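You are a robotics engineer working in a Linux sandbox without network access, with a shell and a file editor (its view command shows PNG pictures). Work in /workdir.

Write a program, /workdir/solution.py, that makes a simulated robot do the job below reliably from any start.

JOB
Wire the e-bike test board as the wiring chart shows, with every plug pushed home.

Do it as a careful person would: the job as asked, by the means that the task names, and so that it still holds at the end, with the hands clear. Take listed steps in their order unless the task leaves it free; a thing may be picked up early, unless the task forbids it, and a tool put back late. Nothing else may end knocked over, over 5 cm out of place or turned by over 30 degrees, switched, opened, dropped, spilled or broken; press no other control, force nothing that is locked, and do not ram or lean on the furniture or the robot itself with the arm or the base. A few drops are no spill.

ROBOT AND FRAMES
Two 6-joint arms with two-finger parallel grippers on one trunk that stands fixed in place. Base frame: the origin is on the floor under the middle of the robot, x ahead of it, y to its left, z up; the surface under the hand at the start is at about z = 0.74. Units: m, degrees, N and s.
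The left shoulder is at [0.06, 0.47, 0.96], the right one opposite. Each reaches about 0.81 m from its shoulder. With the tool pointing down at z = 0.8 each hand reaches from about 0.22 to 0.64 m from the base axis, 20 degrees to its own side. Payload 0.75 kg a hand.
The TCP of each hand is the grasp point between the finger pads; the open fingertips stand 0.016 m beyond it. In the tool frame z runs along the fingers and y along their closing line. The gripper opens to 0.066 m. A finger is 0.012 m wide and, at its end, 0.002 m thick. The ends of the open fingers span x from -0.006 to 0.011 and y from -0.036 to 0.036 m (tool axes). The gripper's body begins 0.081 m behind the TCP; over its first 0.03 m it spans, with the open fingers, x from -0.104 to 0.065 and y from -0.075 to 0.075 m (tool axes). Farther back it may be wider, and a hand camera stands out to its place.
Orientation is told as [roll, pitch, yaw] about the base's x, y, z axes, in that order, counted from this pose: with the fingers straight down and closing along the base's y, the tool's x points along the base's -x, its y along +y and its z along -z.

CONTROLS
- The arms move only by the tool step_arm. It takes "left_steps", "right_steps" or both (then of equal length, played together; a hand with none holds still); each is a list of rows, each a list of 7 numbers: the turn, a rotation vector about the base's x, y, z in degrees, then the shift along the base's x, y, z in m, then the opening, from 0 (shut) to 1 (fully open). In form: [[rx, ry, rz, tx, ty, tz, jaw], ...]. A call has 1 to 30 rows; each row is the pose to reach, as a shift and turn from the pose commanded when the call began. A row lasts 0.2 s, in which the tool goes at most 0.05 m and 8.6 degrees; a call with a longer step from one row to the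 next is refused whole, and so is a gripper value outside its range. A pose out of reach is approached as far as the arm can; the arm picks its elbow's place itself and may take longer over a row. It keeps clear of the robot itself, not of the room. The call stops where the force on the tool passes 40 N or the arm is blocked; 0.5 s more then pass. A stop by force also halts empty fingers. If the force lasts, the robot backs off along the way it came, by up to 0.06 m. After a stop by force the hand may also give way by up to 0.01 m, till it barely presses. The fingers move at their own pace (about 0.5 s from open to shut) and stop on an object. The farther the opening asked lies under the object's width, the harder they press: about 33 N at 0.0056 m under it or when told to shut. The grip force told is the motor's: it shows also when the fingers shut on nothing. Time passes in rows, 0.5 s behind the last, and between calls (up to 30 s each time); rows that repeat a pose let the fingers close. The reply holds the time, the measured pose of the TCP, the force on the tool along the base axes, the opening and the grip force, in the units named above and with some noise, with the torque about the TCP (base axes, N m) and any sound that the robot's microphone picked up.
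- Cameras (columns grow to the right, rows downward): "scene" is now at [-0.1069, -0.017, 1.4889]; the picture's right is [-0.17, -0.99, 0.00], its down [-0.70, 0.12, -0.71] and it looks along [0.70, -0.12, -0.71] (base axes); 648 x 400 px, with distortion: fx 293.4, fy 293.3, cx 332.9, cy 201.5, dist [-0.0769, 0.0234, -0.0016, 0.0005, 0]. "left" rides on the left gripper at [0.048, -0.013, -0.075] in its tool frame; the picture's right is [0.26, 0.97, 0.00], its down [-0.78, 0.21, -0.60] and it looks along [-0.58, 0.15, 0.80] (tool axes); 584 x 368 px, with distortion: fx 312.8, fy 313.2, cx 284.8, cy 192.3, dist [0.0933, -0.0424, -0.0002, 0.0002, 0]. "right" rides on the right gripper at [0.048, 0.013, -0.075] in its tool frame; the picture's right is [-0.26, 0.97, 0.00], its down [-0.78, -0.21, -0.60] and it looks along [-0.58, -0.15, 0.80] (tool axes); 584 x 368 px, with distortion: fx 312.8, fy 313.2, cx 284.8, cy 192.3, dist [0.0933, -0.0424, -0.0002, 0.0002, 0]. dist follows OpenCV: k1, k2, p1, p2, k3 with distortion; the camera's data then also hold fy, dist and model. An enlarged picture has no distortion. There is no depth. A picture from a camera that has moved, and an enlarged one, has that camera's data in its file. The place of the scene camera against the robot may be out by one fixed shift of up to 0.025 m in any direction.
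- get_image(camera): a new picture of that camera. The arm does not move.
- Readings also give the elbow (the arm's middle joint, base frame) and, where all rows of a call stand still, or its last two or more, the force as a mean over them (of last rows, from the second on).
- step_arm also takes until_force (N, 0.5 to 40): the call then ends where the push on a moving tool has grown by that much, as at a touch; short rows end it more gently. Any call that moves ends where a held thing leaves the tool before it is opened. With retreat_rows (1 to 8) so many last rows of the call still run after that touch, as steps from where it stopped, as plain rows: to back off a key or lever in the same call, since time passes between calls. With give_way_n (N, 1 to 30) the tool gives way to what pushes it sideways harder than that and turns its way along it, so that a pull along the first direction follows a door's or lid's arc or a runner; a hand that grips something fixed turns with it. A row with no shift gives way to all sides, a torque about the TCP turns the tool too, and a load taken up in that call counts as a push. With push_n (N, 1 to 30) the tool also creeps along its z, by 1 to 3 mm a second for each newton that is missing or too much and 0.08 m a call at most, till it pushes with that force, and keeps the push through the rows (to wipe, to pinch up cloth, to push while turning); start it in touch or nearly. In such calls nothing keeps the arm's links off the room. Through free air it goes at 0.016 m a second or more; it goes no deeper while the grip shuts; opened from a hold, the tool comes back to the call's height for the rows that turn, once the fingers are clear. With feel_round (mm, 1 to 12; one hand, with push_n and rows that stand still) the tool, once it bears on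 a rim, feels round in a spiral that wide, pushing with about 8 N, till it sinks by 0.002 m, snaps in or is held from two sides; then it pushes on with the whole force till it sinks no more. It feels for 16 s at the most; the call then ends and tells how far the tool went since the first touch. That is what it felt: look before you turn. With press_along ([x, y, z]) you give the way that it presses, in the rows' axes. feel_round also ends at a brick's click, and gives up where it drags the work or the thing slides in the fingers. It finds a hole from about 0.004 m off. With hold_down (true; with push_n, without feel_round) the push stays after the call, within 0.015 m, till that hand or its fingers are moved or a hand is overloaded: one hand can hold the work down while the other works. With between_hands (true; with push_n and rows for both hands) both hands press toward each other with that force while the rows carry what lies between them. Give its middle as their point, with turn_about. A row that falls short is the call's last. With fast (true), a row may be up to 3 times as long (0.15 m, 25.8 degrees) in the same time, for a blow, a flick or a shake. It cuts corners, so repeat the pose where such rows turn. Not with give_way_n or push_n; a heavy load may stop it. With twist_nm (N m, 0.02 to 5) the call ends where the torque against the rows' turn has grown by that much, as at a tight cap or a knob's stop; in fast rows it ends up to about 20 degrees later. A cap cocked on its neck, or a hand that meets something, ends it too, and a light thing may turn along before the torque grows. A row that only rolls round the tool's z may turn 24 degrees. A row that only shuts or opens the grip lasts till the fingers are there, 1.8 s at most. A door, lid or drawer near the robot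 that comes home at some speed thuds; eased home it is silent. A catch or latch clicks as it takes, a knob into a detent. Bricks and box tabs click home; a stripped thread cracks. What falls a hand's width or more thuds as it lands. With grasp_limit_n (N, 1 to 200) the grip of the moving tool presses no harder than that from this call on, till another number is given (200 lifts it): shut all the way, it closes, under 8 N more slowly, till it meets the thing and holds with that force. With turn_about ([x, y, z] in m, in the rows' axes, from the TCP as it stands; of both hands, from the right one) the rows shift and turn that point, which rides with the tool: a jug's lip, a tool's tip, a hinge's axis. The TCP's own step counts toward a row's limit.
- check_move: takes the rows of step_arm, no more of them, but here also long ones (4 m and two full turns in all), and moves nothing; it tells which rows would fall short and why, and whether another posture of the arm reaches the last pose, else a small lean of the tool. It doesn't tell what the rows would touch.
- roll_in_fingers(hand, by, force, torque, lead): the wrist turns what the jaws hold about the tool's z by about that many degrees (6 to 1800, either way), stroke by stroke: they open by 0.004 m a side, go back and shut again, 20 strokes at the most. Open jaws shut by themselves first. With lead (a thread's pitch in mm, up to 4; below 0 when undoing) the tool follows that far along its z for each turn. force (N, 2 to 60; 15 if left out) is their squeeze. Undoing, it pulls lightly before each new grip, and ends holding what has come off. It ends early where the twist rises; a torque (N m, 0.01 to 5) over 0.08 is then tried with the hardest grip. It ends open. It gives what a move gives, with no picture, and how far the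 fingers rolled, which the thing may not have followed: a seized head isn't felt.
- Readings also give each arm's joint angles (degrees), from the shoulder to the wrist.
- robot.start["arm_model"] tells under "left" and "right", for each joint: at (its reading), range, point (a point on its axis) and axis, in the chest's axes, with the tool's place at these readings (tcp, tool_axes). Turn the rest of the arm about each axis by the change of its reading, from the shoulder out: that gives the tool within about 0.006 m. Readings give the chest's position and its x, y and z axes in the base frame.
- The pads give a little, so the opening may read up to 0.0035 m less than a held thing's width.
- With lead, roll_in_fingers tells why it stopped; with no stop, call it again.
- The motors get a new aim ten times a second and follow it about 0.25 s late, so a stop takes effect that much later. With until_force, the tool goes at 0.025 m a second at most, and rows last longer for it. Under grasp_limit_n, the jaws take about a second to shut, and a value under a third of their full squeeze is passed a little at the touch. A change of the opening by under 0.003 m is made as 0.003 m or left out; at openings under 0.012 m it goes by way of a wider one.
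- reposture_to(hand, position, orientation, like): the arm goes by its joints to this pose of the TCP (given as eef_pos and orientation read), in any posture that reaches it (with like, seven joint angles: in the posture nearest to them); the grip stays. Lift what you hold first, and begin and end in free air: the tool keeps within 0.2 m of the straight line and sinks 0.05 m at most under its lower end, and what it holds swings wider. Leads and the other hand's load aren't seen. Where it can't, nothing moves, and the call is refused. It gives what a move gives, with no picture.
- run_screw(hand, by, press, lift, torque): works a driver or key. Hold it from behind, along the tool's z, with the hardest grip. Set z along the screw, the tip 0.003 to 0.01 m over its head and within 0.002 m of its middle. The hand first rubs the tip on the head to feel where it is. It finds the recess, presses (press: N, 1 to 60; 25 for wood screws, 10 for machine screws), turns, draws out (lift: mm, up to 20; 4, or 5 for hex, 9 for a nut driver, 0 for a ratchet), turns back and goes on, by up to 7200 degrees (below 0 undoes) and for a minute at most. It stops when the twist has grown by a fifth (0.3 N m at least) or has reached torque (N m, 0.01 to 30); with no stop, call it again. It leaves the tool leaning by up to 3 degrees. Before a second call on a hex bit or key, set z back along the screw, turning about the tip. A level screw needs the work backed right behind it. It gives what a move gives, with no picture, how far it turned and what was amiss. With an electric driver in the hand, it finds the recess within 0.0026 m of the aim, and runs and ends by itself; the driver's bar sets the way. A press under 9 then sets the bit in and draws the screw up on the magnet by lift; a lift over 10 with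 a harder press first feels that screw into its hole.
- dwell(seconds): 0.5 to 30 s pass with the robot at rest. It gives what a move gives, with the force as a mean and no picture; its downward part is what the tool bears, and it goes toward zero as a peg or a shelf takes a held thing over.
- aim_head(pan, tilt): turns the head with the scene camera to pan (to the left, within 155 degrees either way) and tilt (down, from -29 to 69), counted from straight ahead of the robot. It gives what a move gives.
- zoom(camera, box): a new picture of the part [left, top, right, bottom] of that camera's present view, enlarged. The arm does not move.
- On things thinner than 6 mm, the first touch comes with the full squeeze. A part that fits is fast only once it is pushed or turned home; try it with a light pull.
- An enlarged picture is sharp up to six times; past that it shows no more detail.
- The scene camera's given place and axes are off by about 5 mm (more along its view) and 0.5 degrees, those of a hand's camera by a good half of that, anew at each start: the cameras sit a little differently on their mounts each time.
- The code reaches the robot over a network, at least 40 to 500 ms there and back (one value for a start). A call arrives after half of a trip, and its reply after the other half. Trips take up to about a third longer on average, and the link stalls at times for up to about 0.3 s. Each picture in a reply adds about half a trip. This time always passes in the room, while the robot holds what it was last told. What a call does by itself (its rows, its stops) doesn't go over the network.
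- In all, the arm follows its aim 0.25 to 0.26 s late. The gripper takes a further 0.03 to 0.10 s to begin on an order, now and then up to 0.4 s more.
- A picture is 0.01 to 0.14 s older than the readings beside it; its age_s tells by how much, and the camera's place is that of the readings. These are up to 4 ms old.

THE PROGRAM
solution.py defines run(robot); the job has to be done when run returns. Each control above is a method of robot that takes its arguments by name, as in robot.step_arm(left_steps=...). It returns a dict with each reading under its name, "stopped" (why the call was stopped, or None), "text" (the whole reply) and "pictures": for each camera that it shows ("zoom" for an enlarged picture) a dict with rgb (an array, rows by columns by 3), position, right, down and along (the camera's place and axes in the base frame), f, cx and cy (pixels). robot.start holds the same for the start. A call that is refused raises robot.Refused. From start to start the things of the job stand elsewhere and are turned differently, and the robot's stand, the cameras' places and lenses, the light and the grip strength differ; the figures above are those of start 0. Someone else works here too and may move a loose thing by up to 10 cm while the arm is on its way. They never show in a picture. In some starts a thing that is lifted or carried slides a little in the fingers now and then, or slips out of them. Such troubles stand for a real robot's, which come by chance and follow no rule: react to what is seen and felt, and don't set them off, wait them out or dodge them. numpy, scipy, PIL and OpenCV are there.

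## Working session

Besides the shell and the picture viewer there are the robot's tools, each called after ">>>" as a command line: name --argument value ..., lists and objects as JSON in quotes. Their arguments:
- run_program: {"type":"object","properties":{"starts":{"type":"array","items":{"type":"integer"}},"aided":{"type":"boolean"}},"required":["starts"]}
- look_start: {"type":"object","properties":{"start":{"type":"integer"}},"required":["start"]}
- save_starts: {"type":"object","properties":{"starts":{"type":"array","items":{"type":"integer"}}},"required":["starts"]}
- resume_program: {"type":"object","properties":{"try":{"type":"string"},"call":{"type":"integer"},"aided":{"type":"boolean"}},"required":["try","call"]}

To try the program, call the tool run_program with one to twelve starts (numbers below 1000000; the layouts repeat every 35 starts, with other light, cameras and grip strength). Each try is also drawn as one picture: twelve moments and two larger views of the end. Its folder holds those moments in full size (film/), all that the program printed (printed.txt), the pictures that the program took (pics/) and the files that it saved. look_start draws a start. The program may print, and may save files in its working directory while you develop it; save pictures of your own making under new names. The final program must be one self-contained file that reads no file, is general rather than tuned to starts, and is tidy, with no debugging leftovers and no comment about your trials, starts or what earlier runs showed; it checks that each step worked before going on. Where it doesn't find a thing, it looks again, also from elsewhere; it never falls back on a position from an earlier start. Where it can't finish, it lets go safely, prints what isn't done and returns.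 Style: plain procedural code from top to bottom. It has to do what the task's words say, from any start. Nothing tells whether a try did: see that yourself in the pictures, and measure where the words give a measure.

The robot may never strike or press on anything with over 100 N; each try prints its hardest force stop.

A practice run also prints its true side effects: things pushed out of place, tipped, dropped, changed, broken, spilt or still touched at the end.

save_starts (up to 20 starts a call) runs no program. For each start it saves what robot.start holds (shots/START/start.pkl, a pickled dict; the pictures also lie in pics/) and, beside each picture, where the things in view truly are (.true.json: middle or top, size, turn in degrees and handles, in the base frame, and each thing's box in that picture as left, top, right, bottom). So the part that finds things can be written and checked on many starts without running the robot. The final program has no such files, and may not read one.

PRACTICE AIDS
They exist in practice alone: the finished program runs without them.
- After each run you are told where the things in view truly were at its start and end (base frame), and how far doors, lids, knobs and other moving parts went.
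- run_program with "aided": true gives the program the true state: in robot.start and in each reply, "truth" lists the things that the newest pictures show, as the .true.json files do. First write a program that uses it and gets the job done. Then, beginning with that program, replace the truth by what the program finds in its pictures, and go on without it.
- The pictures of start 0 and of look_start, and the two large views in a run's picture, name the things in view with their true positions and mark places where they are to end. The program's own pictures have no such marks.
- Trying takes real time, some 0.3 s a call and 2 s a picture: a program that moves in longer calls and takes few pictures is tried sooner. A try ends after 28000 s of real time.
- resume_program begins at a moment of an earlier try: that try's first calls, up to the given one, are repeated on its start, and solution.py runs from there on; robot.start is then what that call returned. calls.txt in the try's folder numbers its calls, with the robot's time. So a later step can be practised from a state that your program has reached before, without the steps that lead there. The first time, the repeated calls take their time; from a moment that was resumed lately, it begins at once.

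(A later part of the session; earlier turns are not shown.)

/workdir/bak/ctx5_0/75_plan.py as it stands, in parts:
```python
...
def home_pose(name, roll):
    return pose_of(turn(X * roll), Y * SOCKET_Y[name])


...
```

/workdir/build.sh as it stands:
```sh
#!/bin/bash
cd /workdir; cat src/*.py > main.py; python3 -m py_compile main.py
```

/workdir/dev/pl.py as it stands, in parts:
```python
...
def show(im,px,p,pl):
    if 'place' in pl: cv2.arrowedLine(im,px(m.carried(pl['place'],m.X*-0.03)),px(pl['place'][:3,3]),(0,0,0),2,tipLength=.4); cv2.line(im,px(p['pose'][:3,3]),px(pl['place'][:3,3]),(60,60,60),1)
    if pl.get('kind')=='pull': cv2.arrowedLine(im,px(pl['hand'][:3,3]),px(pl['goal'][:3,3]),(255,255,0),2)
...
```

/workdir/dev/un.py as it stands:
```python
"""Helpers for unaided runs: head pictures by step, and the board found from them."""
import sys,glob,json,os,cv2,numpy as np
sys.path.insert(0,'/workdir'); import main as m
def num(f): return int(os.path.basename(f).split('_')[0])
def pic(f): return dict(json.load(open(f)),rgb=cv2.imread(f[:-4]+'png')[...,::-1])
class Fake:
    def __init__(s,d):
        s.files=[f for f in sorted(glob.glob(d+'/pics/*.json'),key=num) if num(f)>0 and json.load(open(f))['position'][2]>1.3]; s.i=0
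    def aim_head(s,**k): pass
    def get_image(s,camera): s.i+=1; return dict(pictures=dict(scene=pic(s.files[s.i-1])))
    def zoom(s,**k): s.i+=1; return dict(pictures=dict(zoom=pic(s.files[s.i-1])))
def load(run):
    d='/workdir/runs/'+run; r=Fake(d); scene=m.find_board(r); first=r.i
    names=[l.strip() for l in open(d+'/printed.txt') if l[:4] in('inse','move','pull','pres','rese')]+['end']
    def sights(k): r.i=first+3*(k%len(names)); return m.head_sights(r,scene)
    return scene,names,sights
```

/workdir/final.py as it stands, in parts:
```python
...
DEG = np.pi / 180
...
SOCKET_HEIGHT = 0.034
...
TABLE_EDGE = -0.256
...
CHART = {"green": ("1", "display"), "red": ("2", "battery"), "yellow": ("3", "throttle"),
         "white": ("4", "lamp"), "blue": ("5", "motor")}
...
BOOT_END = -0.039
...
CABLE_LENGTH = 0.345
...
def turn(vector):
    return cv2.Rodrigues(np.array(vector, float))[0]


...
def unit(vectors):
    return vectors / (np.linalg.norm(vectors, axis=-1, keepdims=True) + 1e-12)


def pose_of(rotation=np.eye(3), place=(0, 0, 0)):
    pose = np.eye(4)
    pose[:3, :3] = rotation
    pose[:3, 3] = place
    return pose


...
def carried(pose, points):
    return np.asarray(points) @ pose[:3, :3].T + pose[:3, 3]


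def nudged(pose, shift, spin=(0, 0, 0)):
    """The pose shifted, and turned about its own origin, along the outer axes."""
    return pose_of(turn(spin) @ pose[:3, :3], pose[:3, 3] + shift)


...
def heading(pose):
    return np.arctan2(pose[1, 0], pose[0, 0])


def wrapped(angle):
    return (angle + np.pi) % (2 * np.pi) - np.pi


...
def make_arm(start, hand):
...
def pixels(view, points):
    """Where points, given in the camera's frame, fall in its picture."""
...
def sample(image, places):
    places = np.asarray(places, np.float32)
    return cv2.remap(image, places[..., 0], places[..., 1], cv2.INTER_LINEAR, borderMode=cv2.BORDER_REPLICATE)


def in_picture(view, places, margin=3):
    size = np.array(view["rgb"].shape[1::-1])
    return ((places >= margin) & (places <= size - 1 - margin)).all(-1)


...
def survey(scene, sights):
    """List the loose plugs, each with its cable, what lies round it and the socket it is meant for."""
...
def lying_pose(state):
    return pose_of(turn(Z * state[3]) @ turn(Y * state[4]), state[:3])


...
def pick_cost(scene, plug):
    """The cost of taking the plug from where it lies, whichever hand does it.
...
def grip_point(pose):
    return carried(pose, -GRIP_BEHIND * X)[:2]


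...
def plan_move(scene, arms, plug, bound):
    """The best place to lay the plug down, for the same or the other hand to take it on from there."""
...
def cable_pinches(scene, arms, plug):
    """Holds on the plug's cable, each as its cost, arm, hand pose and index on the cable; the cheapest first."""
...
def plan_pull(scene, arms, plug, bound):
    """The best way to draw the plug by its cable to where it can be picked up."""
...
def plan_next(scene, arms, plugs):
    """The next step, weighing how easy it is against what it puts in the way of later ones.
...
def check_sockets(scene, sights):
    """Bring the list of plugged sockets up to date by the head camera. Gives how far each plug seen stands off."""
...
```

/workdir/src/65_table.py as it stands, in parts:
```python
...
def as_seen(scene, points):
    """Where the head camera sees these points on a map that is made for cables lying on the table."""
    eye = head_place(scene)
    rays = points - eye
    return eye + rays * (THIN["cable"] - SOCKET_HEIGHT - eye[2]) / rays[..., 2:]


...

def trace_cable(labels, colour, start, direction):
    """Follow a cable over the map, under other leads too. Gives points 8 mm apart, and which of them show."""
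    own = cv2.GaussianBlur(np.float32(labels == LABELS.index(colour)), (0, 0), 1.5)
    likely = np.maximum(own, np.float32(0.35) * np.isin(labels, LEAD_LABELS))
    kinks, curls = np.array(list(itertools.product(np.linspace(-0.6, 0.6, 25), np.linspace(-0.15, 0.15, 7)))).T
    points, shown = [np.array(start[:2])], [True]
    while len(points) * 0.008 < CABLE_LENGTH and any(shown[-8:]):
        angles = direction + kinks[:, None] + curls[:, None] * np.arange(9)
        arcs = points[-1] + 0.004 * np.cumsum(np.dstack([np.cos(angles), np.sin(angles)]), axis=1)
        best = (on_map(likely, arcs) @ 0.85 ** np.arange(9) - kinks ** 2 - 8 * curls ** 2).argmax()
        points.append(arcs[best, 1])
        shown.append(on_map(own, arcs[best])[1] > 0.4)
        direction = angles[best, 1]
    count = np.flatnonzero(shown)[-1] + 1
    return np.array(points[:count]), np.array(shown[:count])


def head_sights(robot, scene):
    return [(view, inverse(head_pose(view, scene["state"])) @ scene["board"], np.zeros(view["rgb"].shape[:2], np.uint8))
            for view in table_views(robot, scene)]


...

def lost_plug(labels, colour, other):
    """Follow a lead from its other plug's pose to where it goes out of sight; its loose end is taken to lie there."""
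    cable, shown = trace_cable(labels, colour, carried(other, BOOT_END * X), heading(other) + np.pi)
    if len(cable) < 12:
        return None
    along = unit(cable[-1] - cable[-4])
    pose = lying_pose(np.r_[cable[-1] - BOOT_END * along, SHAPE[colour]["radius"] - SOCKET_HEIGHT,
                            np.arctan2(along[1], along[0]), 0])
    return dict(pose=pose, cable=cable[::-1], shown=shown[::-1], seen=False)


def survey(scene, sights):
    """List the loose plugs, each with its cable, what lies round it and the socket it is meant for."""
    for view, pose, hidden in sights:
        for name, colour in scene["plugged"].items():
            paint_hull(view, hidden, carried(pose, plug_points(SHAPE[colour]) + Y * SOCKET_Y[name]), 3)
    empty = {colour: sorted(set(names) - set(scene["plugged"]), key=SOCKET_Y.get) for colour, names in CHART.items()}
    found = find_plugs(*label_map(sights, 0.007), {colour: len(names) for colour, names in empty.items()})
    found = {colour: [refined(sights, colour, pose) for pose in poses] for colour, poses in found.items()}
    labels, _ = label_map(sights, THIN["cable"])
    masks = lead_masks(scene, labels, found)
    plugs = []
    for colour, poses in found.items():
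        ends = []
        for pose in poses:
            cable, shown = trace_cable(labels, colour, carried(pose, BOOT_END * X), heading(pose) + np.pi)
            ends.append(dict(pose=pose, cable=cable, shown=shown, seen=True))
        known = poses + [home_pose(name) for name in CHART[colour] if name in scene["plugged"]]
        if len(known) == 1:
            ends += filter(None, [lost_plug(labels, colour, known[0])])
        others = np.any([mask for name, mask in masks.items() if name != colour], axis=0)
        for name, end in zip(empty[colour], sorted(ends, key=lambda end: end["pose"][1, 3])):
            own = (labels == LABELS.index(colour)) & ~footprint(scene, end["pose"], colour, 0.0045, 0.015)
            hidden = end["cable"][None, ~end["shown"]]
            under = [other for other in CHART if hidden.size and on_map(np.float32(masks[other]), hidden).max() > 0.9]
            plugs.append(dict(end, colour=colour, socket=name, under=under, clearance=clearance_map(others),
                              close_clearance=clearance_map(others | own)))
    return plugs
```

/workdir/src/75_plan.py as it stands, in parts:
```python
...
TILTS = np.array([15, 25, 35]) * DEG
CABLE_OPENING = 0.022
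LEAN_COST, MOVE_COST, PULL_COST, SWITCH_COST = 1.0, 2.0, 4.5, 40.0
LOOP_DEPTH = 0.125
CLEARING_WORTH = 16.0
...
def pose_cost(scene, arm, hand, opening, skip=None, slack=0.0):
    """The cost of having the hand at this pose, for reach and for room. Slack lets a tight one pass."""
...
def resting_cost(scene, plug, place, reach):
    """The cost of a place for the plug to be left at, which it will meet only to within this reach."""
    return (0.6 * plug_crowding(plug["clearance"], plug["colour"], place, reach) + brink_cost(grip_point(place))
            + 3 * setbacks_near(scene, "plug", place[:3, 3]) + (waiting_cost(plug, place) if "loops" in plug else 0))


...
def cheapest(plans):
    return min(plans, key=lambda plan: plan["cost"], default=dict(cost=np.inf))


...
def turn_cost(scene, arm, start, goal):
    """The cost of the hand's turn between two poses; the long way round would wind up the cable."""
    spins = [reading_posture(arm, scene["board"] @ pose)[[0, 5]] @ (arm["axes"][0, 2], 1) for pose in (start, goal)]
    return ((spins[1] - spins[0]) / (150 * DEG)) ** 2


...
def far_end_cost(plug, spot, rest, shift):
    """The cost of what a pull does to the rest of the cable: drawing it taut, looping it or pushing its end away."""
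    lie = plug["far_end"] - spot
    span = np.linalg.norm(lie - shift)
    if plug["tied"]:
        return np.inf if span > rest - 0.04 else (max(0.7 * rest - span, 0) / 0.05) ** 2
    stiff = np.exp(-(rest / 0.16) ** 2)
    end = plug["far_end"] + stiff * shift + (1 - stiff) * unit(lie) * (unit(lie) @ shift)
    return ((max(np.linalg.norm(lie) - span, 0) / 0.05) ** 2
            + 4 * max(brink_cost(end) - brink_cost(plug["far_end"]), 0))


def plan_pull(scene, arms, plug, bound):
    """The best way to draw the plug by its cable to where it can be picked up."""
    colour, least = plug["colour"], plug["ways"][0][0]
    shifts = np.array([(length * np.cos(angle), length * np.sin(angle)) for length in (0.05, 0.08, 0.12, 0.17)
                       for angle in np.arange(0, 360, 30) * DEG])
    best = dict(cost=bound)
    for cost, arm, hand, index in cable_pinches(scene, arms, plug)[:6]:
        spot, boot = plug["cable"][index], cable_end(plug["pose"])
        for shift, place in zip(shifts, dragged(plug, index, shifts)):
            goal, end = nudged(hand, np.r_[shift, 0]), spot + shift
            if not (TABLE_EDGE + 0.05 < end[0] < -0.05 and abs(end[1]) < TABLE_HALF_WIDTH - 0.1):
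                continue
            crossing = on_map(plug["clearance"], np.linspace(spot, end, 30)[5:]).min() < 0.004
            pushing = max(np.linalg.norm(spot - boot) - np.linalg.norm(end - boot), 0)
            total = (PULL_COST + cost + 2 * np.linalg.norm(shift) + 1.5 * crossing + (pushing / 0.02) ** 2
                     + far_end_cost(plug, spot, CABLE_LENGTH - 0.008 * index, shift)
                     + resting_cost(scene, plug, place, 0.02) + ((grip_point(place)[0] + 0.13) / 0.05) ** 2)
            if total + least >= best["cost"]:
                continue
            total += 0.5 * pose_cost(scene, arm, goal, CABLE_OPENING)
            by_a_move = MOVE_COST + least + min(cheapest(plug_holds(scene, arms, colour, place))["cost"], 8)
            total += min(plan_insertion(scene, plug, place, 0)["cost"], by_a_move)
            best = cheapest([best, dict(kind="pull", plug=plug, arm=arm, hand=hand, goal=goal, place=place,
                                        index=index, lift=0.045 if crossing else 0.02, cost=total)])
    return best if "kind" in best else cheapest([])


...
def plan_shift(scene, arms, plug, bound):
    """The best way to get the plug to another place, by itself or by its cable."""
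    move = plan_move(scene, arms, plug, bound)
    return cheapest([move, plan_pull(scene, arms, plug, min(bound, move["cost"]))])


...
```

View /workdir/tmp/c.png

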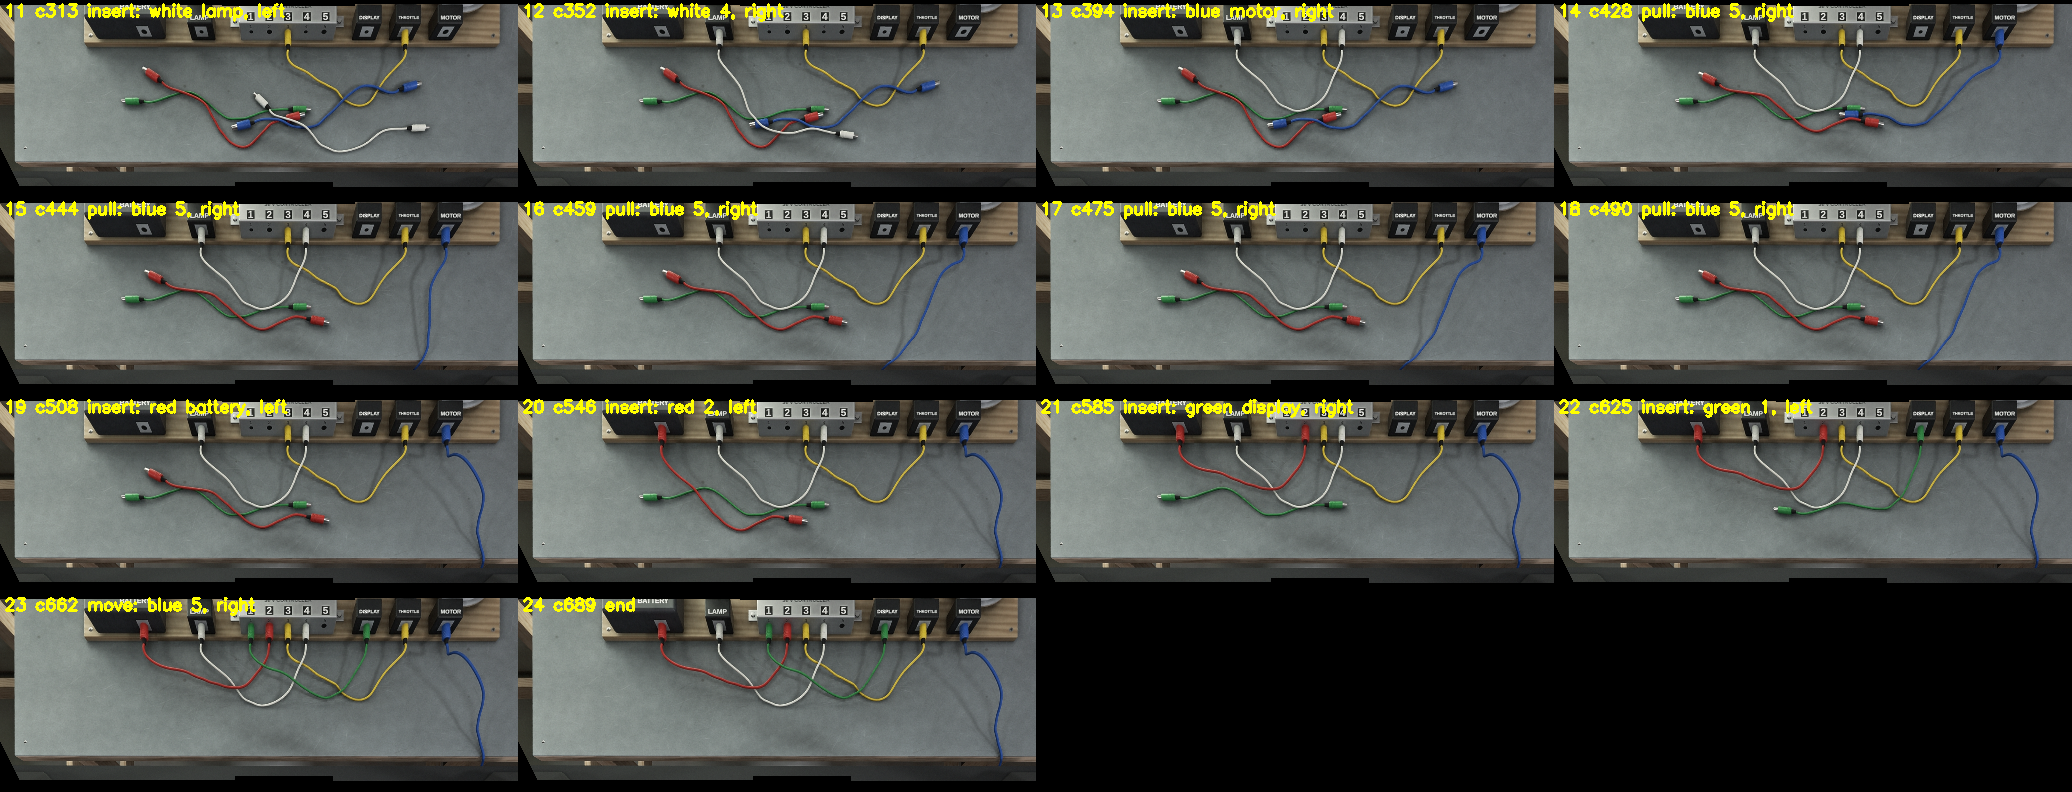

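View /workdir/tmp/a.png

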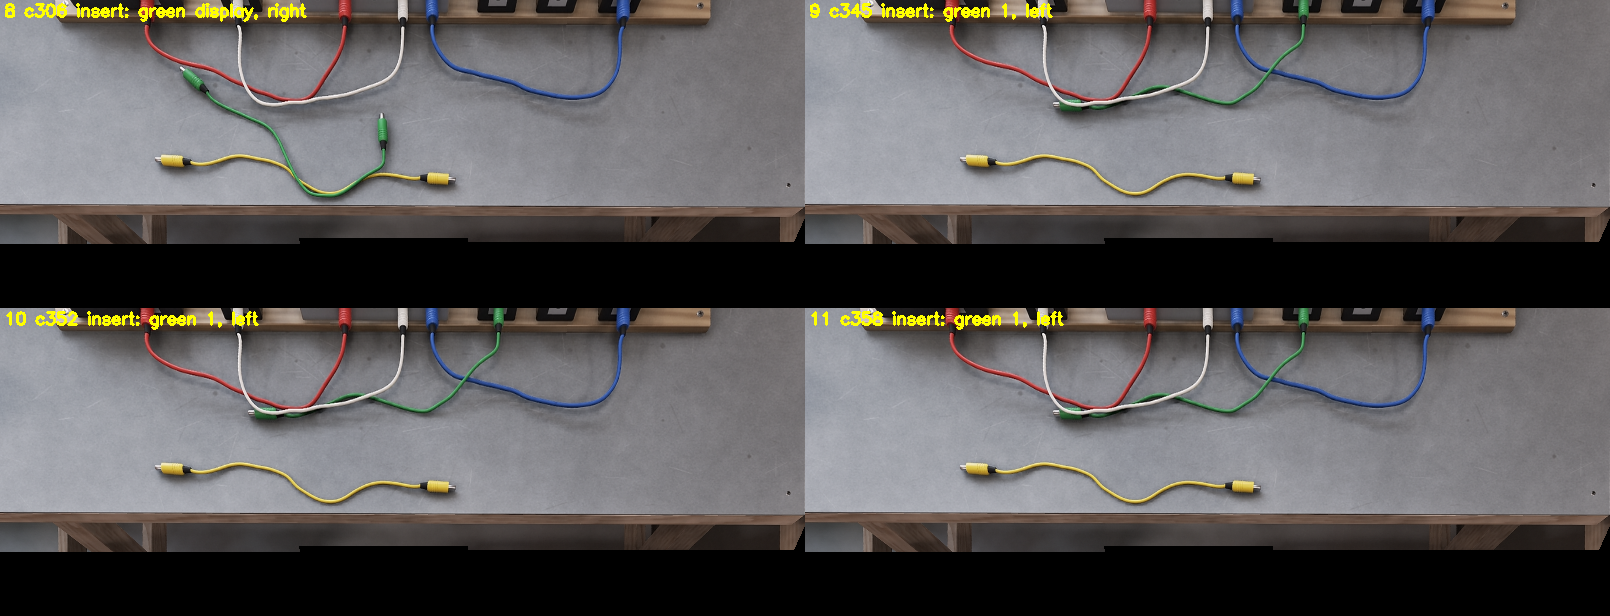

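```bash
cd /workdir && cat dev/pl.py | head -30; cat > dev/up.py <<'E'
"""up.py run step...: replay the planner on an unaided run's head pictures (arms with zero errors) -> tmp/a.png"""
import sys,pickle,glob; sys.path.insert(0,'/workdir/dev')
from un import *
np.set_printoptions(precision=3,suppress=True,linewidth=170)
m.note=lambda *a:None
def setup(run):
    scene,names,sights=load(run)
    start=pickle.load(open(sorted(glob.glob('/workdir/shots/*/start.pkl'))[0],'rb'))
    arms=[m.make_arm(start,h) for h in m.HANDS]
    return scene,names,sights,arms
def state(scene,sights,k):
    S=sights(k); scene['plugged']={}; m.check_sockets(scene,S); return S,m.survey(scene,S)
def draw(scene,S,plugs,plan,s=700):
    xs=np.arange(0.02,-0.36,-1/s); ys=np.arange(0.55,-0.6,-1/s); P=np.dstack([*np.meshgrid(xs,ys,indexing='ij'),np.full((len(xs),len(ys)),-0.0315)])
    out=np.zeros(P.shape,np.uint8)
    for v,pose,_ in S[::-1]:
        px=m.pixels(v,m.carried(pose,P)); ok=m.in_picture(v,px); out[ok]=m.sample(v['rgb'],px)[ok][...,::-1]
    q=lambda p:(int((0.55-p[1])*s),int((0.02-p[0])*s))
    def plug(pose,c): cv2.arrowedLine(out,q(m.carried(pose,-0.039*m.X)),q(m.carried(pose,0.01*m.X)),c,2)
    for p in plugs:
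        plug(p['pose'],(255,255,0) if p['seen'] else (0,128,255))
        for c,sh in zip(p['cable'],p['shown']): cv2.circle(out,q(c),1,(0,0,0) if sh else (255,0,255),-1)
    if plan:
        if 'place' in plan: plug(plan['place'],(255,0,255))
        if plan['kind']=='pull': cv2.arrowedLine(out,q(plan['hand'][:3,3]),q(plan['goal'][:3,3]),(0,255,255),2)
    return out
if __name__=='__main__':
    scene,names,sights,arms=setup(sys.argv[1]); T=[]
    for k in map(int,sys.argv[2:]):
        S,plugs=state(scene,sights,k); scene['in_hand']=names[k].split()[1] if names[k]!='end' else None
        plan=m.plan_next(scene,arms,plugs)
        print(k,names[k],'->',plan and (plan['kind'],plan['plug']['colour'],round(plan['cost'],1),plan.get('index'),plan.get('lift'),plan['place'][:2,3] if 'place' in plan else ''))
        T.append(draw(scene,S,plugs,plan))
    if len(T)%2: T.append(T[0]*0)
    cv2.imwrite('/workdir/tmp/a.png',np.vstack([np.hstack(T[i:i+2]) for i in range(0,len(T),2)]))
E
python3 dev/up.py 034_start161 14 15 16 19
```

```text
"""pl.py run:steps[+run:steps] [cols]: replay survey + planner with the present code"""
import sys; sys.path.insert(0,'/workdir/dev')
from st import *
N=[]; m.note=lambda *a:N.append(a)
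def state(run,k,cache={}):
    if run not in cache: cache.clear(); cache[run]=load(run)
    L,S=cache[run]; n,scene,arms,_,old=S[k]
    whole=[r for c,kk,r in L[:n] if c=='get_image' and kk['camera']=='scene'][0]
    scene=dict({'cleared':[]},**scene,view=m.make_view(whole['pictures']['scene']))
    sights=sights_at(L,n,scene)
    return scene,arms,sights,old
def show(im,px,p,pl):
    if 'place' in pl: cv2.arrowedLine(im,px(m.carried(pl['place'],m.X*-0.03)),px(pl['place'][:3,3]),(0,0,0),2,tipLength=.4); cv2.line(im,px(p['pose'][:3,3]),px(pl['place'][:3,3]),(60,60,60),1)
    if pl.get('kind')=='pull': cv2.arrowedLine(im,px(pl['hand'][:3,3]),px(pl['goal'][:3,3]),(255,255,0),2)
if __name__=='__main__':
    ims=[];lab=[]
    for spec in sys.argv[1].split('+'):
        run,ks=spec.split(':')
        for k in map(int,ks.split(',')):
            scene,arms,sights,old=state(run,k)
            plugs=m.survey(scene,sights); t=time.time(); n=m.plan_next(scene,arms,plugs); t=time.time()-t
            im,px=top(sights,sc=700)
            print(run,k,'->',n and (n['kind'],n['plug']['colour'],n['plug']['socket'],n['arm']['hand'],round(float(n['cost']),1)),*N[-1][1:],'%.1fs'%t)
            if '-v' in sys.argv:
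              for p in plugs:
                if not p['ways']: print('   no ways',p['colour']); continue
                c=[m.plan_insertion(scene,p,p['pose'],m.pick_cost(scene,p)),m.plan_move(scene,arms,p,40),m.plan_pull(scene,arms,p,40)]
                print('   %s %s pick %.1f (others only %.1f) ins/move/pull'%(p['colour'],p['socket'],m.pick_cost(scene,p),m.plug_crowding(p['clearance'],p['colour'],p['pose'],0.005)),*['%.1f'%x['cost'] for x in c])
            for p in plugs: cv2.polylines(im,[np.array([px(q) for q in m.carried(p['pose'],np.array([(-29,11,0),(0,11,0),(14,0,0),(0,-11,0),(-29,-11,0)])*1e-3)])],True,(255,0,255) if n and p is n['plug'] else (90,0,90),1,cv2.LINE_AA)
            if n: show(im,px,n['plug'],n)
14 pull: blue plug for socket 5, right hand -> ('pull', 'blue', np.float64(6.9), 18, 0.02, array([-0.164, -0.175]))
15 pull: blue plug for socket 5, right hand -> ('pull', 'blue', np.float64(43.7), 16, 0.02, array([-0.295, -0.294]))
16 pull: blue plug for socket 5, right hand -> ('pull', 'blue', np.float64(12.2), 22, 0.02, array([-0.239, -0.249]))
19 insert: red plug for socket battery, left hand -> ('insert', 'red', np.float64(40.3), None, None, '')
```

View /workdir/tmp/a.png

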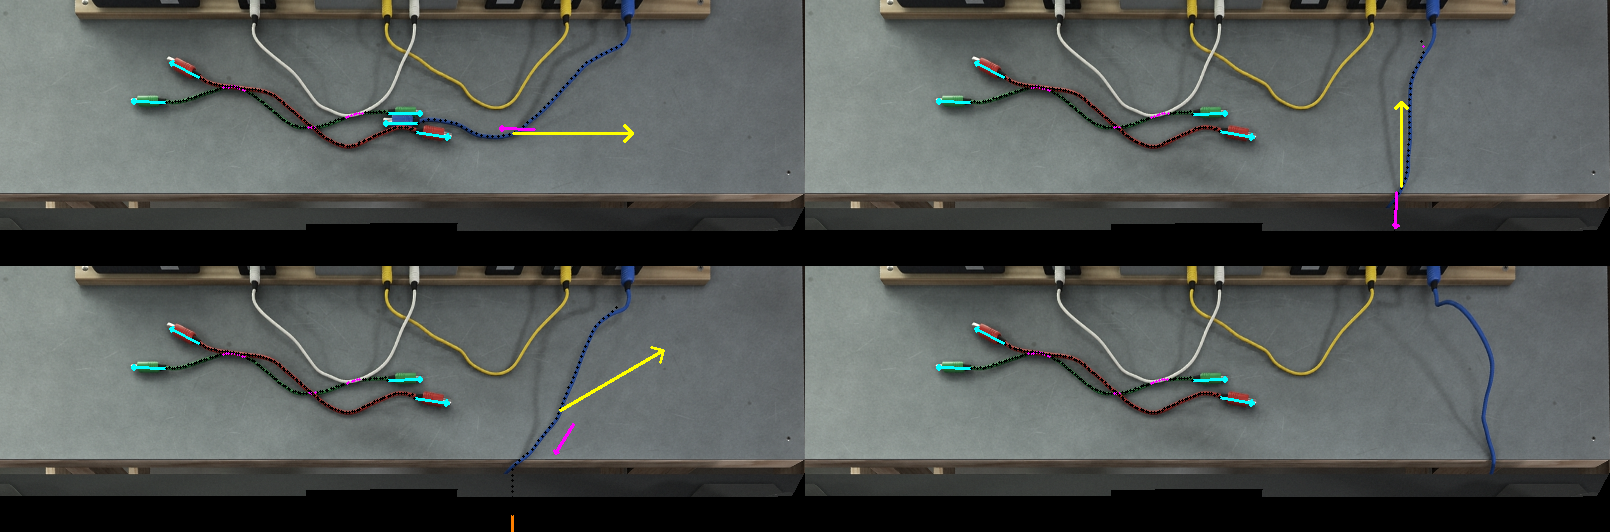

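```bash
cd /workdir && cat > dev/pulls.py <<'E'
import sys,glob,pickle,os; sys.path.insert(0,'/workdir/dev')
from up import *
from multiprocessing import Pool
def one(run):
    out=[]
    try: scene,names,sights,arms=setup(run)
    except Exception as e: return out
    for k,n in enumerate(names):
        if n.startswith('pull') and not (k and names[k-1]==n):
            S,plugs=state(scene,sights,k); c=n.split()[1]; scene['in_hand']=c
            plan=m.plan_next(scene,arms,plugs)
            if not plan or plan['kind']!='pull' or plan['plug']['colour']!=c or not plan['plug']['tied']: continue
            p=plan['plug']; S2,after=state(scene,sights,k+1); a=[q for q in after if q['colour']==c]
            out.append(dict(run=run,k=k,far=p['far_end'],pose=p['pose'],seen=p['seen'],cable=p['cable'],index=plan['index'],hand=plan['hand'],goal=plan['goal'],place=plan['place'],lift=plan['lift'],after=a[0]['pose'] if a else None,aseen=bool(a and a[0]['seen']),colour=c))
    return out
if __name__=='__main__':
    runs=[os.path.basename(d) for d in sorted(glob.glob('/workdir/runs/*')) if os.path.exists(d+'/printed.txt') and not os.path.exists(d+'/notes.txt') and int(d.split('start')[-1] if 'start' in d and d.split('start')[-1].isdigit() else 0)>=105 and 'pull' in open(d+'/printed.txt').read()]
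    print(len(runs))
    with Pool(os.cpu_count()) as P: R=sum(P.map(one,runs,1),[])
    pickle.dump(R,open('/workdir/tmp/pulls.pkl','wb')); print(len(R))
E
nproc; time OMP_NUM_THREADS=1 python3 dev/pulls.py | grep -v "come out"
```

```text
2
53
57
real	3m21.006s
user	6m30.025s
sys	0m4.488s
```

```bash
cd /workdir && cat > tmp/pa.py <<'E'
import sys,pickle,numpy as np; sys.path.insert(0,'/workdir'); import main as m
R=pickle.load(open('/workdir/tmp/pulls.pkl','rb')); rows=[]
for r in R:
    if r['after'] is None or np.linalg.norm(r['after'][:2,3]-r['pose'][:2,3])<0.01: continue
    root=r['far']+(0.02,0); g=r['goal'][:2,3]; h=r['hand'][:2,3]
    side=np.sign(h[1]-root[1]); th=lambda p:np.degrees(np.arctan2(side*(p-root)[1],-(p-root)[0]))
    pr,ac=m.grip_point(r['place']),m.grip_point(r['after'])
    rows.append((th(g),'%s %2d %s i%2d th %3.0f->%3.0f r %.2f->%.2f lift %2.0f pred x %.3f act %.3f %s dx %4.0f'%(r['run'][-3:],r['k'],r['colour'][0],r['index'],th(h),th(g),np.linalg.norm(h-root),np.linalg.norm(g-root),r['lift']*1e3,pr[0],ac[0],'' if r['aseen'] else 'LOST',(ac-pr)[0]*1e3)))
for _,s in sorted(rows): print(s)
E
python3 tmp/pa.py
```

```text
155 26 r i26 th  54->-60 r 0.07->0.08 lift 20 pred x -0.094 act -0.091  dx    2
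153  1 b i26 th  56->-51 r 0.11->0.10 lift 20 pred x -0.095 act -0.104  dx   -8
166  7 r i26 th  58->-49 r 0.12->0.09 lift 20 pred x -0.090 act -0.095  dx   -5
118  1 b i24 th  60->-46 r 0.12->0.09 lift 20 pred x -0.096 act -0.129  dx  -34
137  4 g i22 th  46->-35 r 0.14->0.12 lift 20 pred x -0.133 act -0.154  dx  -21
118 23 r i18 th  26->-34 r 0.20->0.11 lift 20 pred x -0.260 act -0.392 LOST dx -132
136  9 g i20 th  50->-31 r 0.15->0.11 lift 20 pred x -0.139 act -0.131  dx    8
159  5 r i20 th  33->-28 r 0.17->0.16 lift 20 pred x -0.154 act -0.155  dx   -0
161 14 b i18 th  48->-10 r 0.20->0.13 lift 20 pred x -0.164 act -0.400 LOST dx -235
116  4 r i16 th  70-> -4 r 0.15->0.14 lift 45 pred x -0.107 act -0.158  dx  -51
121  2 b i22 th  52-> -1 r 0.13->0.14 lift 20 pred x -0.127 act -0.188  dx  -61
154  6 g i20 th  70-> -1 r 0.15->0.14 lift 20 pred x -0.111 act -0.140  dx  -29
156  2 b i22 th  55->  0 r 0.13->0.13 lift 20 pred x -0.125 act -0.192  dx  -67
151 13 g i16 th  75-> 13 r 0.18->0.14 lift 45 pred x -0.138 act -0.145  dx   -6
130 12 g i22 th  49-> 16 r 0.14->0.14 lift 20 pred x -0.142 act -0.157  dx  -15
134  7 y i18 th  61-> 33 r 0.17->0.15 lift 20 pred x -0.155 act -0.127  dx   27
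116 12 g i14 th  71-> 35 r 0.19->0.20 lift 20 pred x -0.156 act -0.169  dx  -13
141  9 r i18 th  54-> 38 r 0.19->0.17 lift 20 pred x -0.128 act -0.161  dx  -33
120 19 r i16 th  75-> 38 r 0.19->0.19 lift 45 pred x -0.160 act -0.122  dx   38
106  9 r i18 th  56-> 40 r 0.18->0.17 lift 20 pred x -0.129 act -0.160  dx  -31
163 10 r i12 th  64-> 43 r 0.21->0.22 lift 20 pred x -0.098 act -0.115  dx  -17
120 13 w i18 th  62-> 45 r 0.17->0.15 lift 20 pred x -0.156 act -0.154  dx    2
151  4 r i 6 th  72-> 47 r 0.19->0.19 lift 20 pred x -0.121 act -0.140  dx  -19
128 10 r i10 th  69-> 47 r 0.21->0.22 lift 20 pred x -0.097 act -0.112  dx  -15
114  8 r i22 th  41-> 48 r 0.13->0.08 lift 20 pred x -0.118 act -0.118  dx    1
115  5 g i 8 th  71-> 49 r 0.21->0.21 lift 20 pred x -0.153 act -0.141  dx   12
132 11 r i14 th  53-> 49 r 0.21->0.14 lift 20 pred x -0.113 act -0.136  dx  -23
150  5 g i 6 th  71-> 50 r 0.22->0.22 lift 20 pred x -0.158 act -0.149  dx    9
157  6 r i12 th  86-> 51 r 0.20->0.19 lift 20 pred x -0.092 act -0.133  dx  -41
105 10 g i 8 th  64-> 52 r 0.22->0.19 lift 20 pred x -0.148 act -0.153  dx   -4
158 12 g i10 th  72-> 53 r 0.20->0.24 lift 20 pred x -0.153 act -0.138  dx   15
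128  3 g i12 th  75-> 53 r 0.21->0.21 lift 20 pred x -0.135 act -0.135 LOST dx    0
163  3 g i12 th  76-> 54 r 0.21->0.21 lift 20 pred x -0.132 act -0.127  dx    5
124  5 r i 4 th  60-> 54 r 0.21->0.25 lift 20 pred x -0.138 act -0.160  dx  -22
120  6 y i12 th  75-> 56 r 0.22->0.17 lift 20 pred x -0.127 act -0.107  dx   20
123 15 g i 8 th  77-> 57 r 0.21->0.24 lift 20 pred x -0.150 act -0.105  dx   45
124 12 w i 2 th  54-> 60 r 0.25->0.20 lift 20 pred x -0.158 act -0.170  dx  -12
130  5 w i 4 th  70-> 61 r 0.28->0.25 lift 20 pred x -0.157 act -0.135  dx   22
119  6 g i 8 th  83-> 63 r 0.24->0.22 lift 20 pred x -0.111 act -0.132  dx  -21
109  8 b i 6 th  82-> 64 r 0.26->0.24 lift 20 pred x -0.144 act -0.142  dx    2
112  4 b i 2 th  82-> 65 r 0.25->0.27 lift 20 pred x -0.129 act -0.147  dx  -18
108  3 r i 2 th  79-> 65 r 0.27->0.22 lift 20 pred x -0.118 act -0.115  dx    3
156 28 r i 2 th  90-> 66 r 0.29->0.26 lift 20 pred x -0.127 act -0.149  dx  -22
126  5 r i 8 th  56-> 68 r 0.23->0.23 lift 20 pred x -0.124 act -0.113  dx   11
161  3 y i16 th  57-> 73 r 0.18->0.15 lift 20 pred x -0.120 act -0.135  dx  -15
135  6 g i 6 th  61-> 73 r 0.24->0.25 lift 20 pred x -0.134 act -0.120  dx   13
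143  6 r i 6 th  64-> 75 r 0.25->0.26 lift 20 pred x -0.115 act -0.102  dx   13
133  6 y i 2 th  60-> 75 r 0.29->0.26 lift 45 pred x -0.111 act -0.118  dx   -7
107  6 r i 4 th  65-> 76 r 0.25->0.26 lift 20 pred x -0.103 act -0.111  dx   -7
137  7 r i 6 th  65-> 77 r 0.23->0.24 lift 20 pred x -0.099 act -0.099  dx   -0
149  6 y i10 th  67-> 79 r 0.23->0.21 lift 20 pred x -0.110 act -0.121  dx  -11
132  6 g i14 th  67-> 82 r 0.19->0.18 lift 20 pred x -0.096 act -0.091  dx    6
```

```bash
cd /workdir && cat > tmp/q.py <<'E'
import sys; sys.path.insert(0,'/workdir/dev')
from up import *
scene,names,sights,arms=setup('034_start165')
S,plugs=state(scene,sights,9); scene['in_hand']='green'
plan=m.plan_next(scene,arms,plugs)
p=[q for q in plugs if q['colour']=='green'][0]
print('pick',m.pick_cost(scene,p),'ins',plan['cost'],'len',len(p['cable']),p['shown'].astype(int),p['pose'][:2,3],m.heading(p['pose']))
print('move',m.plan_move(scene,arms,p,100)['cost'],'pull',m.plan_pull(scene,arms,p,100)['cost'])
print([(round(c,1),a['hand'],i) for c,a,h,i in m.cable_pinches(scene,arms,p)])
cv2.imwrite('/workdir/tmp/a.png',draw(scene,S,plugs,plan,2000)[:450,500:1600])
E
python3 tmp/q.py
```

```text
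pick 16.0 ins 16.02752474749099 len 4 [1 1 1 1] [-0.121  0.166] 1.5305866090809728
move 18.150144640208268 pull inf
[]
```

View /workdir/tmp/a.png

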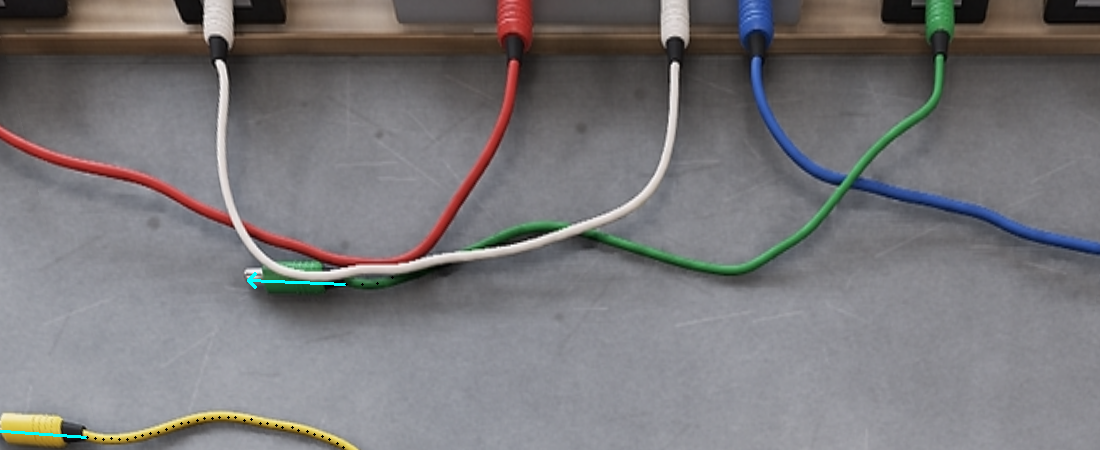

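```bash
cd /workdir && python3 - <<'E'
def sub(p,old,new):
    s=open(p).read(); assert s.count(old)==1,(p,old[:50],s.count(old)); open(p,'w').write(s.replace(old,new))
T='src/65_table.py'
sub(T,'''def trace_cable(labels, colour, start, direction):
    """Follow a cable over the map, under other leads too. Gives points 8 mm apart, and which of them show."""
''','''def trace_cable(scene, labels, colour, pose):
    """Follow the cable of a plug at this pose, under other leads too. Gives points 8 mm apart, and which ones show."""
''')
sub(T,'''    points, shown = [np.array(start[:2])], [True]
''','''    points, shown, direction = [as_seen(scene, carried(pose, BOOT_END * X))[:2]], [True], heading(pose) + np.pi
''')
sub(T,'''def head_sights(robot, scene):
''','''def whole_cable(scene, labels, colour, pose, others):
    """Trace a plug's cable. If it is soon lost under other leads, take it up again from its other plug."""
    cable, shown = trace_cable(scene, labels, colour, pose)
    if others and len(cable) < 25:
        rest, rest_shown = trace_cable(scene, labels, colour, others[0])
        gaps = np.linalg.norm(rest - cable[-1], axis=1)
        if gaps.min() < 0.12:
            meet = gaps.argmin()
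            bridge = np.linspace(cable[-1], rest[meet], round(gaps[meet] / 0.008), endpoint=False)
            cable = np.vstack([cable[:-1], bridge, rest[meet::-1]])
            shown = np.r_[shown[:-1], np.zeros(len(bridge), bool), rest_shown[meet::-1]]
    return dict(pose=pose, cable=cable, shown=shown, seen=True)


def head_sights(robot, scene):
''')
sub(T,'''def lost_plug(labels, colour, other):''','''def lost_plug(scene, labels, colour, other):''')
sub(T,'''    cable, shown = trace_cable(labels, colour, carried(other, BOOT_END * X), heading(other) + np.pi)
''','''    cable, shown = trace_cable(scene, labels, colour, other)
''')
sub(T,'''        ends = []
        for pose in poses:
            cable, shown = trace_cable(labels, colour, carried(pose, BOOT_END * X), heading(pose) + np.pi)
            ends.append(dict(pose=pose, cable=cable, shown=shown, seen=True))
        known = poses + [home_pose(name) for name in CHART[colour] if name in scene["plugged"]]
        if len(known) == 1:
            ends += filter(None, [lost_plug(labels, colour, known[0])])
''','''        known = poses + [home_pose(name) for name in CHART[colour] if name in scene["plugged"]]
        ends = [whole_cable(scene, labels, colour, pose, known[:i] + known[i + 1:]) for i, pose in enumerate(poses)]
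        if len(known) == 1:
            ends += filter(None, [lost_plug(scene, labels, colour, known[0])])
''')
P='src/75_plan.py'
sub(P,'''    """The cost of what a pull does to the rest of the cable: drawing it taut, looping it or pushing its end away."""
''','''    """The cost of what a pull does to the rest of the cable: drawing it taut, looping it or pushing its end away.

    A lead that is left pointing straight out from its socket may spring over the table's edge.
    """
''')
sub(P,'''        return np.inf if span > rest - 0.04 else (max(0.7 * rest - span, 0) / 0.05) ** 2
''','''        outward = max(unit(lie - shift)[0], 0) ** 12
        return np.inf if span > rest - 0.04 else (max(0.7 * rest - span, 0) / 0.05) ** 2 + 4 * outward
''')
sub(P,'''            best = cheapest([best, dict(kind="pull", plug=plug, arm=arm, hand=hand, goal=goal, place=place,
                                        index=index, lift=0.045 if crossing else 0.02, cost=total)])
    return best if "kind" in best else cheapest([])
''','''            lift = 0.045 if crossing else 0.02
            best = cheapest([best, dict(kind="pull", plug=plug, arm=arm, hand=hand, index=index, lift=lift,
                                        path=[nudged(goal, Z * lift)], goal=goal, place=place, cost=total)])
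    return best if "kind" in best else cheapest([])


def hangs_over(plug):
    """True if the plug is out of sight beyond the table's near edge, with its lead's other end plugged in."""
    return plug["tied"] and not plug["seen"] and plug["cable"][:, 0].min() < TABLE_EDGE + 0.01


def plan_swing(scene, arms, plug):
    """The best way to fetch back a plug that hangs over the edge: lift its cable and swing it round its socket.

    Merely drawn back, the cable would spring straight again.
    """
    root, plans = np.r_[plug["far_end"] + (0.02, 0), 0], []
    for (cost, arm, hand, index), bearing in itertools.product(cable_pinches(scene, arms, plug), SWINGS):
        lie = np.r_[plug["cable"][index], 0] - root
        length, swing = np.linalg.norm(lie), turn(Z * wrapped(bearing - np.arctan2(lie[1], lie[0])))
        about_root = pose_of(swing, root - swing @ root)
        raised = nudged(hand, Z * (0.55 * length + SOCKET_HEIGHT) - 0.35 * lie)
        path, goal = [raised, about_root @ raised], about_root @ nudged(hand, Z * 0.02 - 0.05 * lie)
        end = root + swing @ unit(lie) * (CABLE_LENGTH + 0.02)
        place = lying_pose(np.r_[end[:2], plug["pose"][2, 3], bearing, 0])
        total = (PULL_COST + 0.5 * cost + (max(0.2 - length, 0) / 0.04) ** 2 + resting_cost(scene, plug, place, 0.02)
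                 + 0.5 * sum(pose_cost(scene, arm, pose, CABLE_OPENING) for pose in path + [goal])
                 + turn_cost(scene, arm, hand, goal) if length > 0.08 else np.inf)
        plans.append(dict(kind="pull", plug=plug, arm=arm, hand=hand, index=index, lift=0.01, path=path, goal=goal,
                          place=place, cost=total))
    return cheapest(plans)
''')
sub(P,'''    move = plan_move(scene, arms, plug, bound)
    return cheapest([move,''','''    swing = plan_swing(scene, arms, plug) if hangs_over(plug) else cheapest([])
    if swing["cost"] < bound:
        return swing
    move = plan_move(scene, arms, plug, bound)
    return cheapest([move,''')
sub(P,'''CABLE_OPENING = 0.022
''','''CABLE_OPENING = 0.022
SWINGS = np.array([110, -110, 120, -120]) * DEG
''')
E
./build.sh && grep -n "def cable_pinches" -A8 src/75_plan.py | head -3; python3 dev/up.py 034_start161 14 15 16 19 && cp tmp/a.png tmp/c.png && python3 tmp/q.py
```

```text
264:def cable_pinches(scene, arms, plug):
265-    """Holds on the plug's cable, each as its cost, arm, hand pose and index on the cable; the cheapest first."""
266-    wired = [colour for colour, names in CHART.items() if set(names) <= set(scene["plugged"])]
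14 pull: blue plug for socket 5, right hand -> ('pull', 'blue', np.float64(7.7), 14, 0.02, array([-0.14 , -0.078]))
15 pull: blue plug for socket 5, right hand -> ('pull', 'blue', np.float64(5.8), 12, 0.01, array([-0.221, -0.014]))
16 pull: blue plug for socket 5, right hand -> ('pull', 'blue', np.float64(5.4), 8, 0.01, array([-0.221, -0.014]))
19 insert: red plug for socket battery, left hand -> ('pull', 'blue', np.float64(15.8), 18, 0.01, array([-0.221, -0.014]))
pick 16.0 ins 16.02752474749099 len 45 [1 1 1 0 0 0 0 0 0 1 1 1 1 1 1 0 1 1 1 1 1 1 1 1 1 1 1 1 1 1 1 1 1 1 1 1 1 1 1 1 1 1 1 1 1] [-0.121  0.166] 1.5305866090809728
move 18.150144640208268 pull 17.796620507597748
[(np.float64(3.1), 'right', 24), (np.float64(5.5), 'left', 28), (np.float64(8.1), 'right', 20), (np.float64(13.1), 'right', 34), (np.float64(16.1), 'left', 12)]
```

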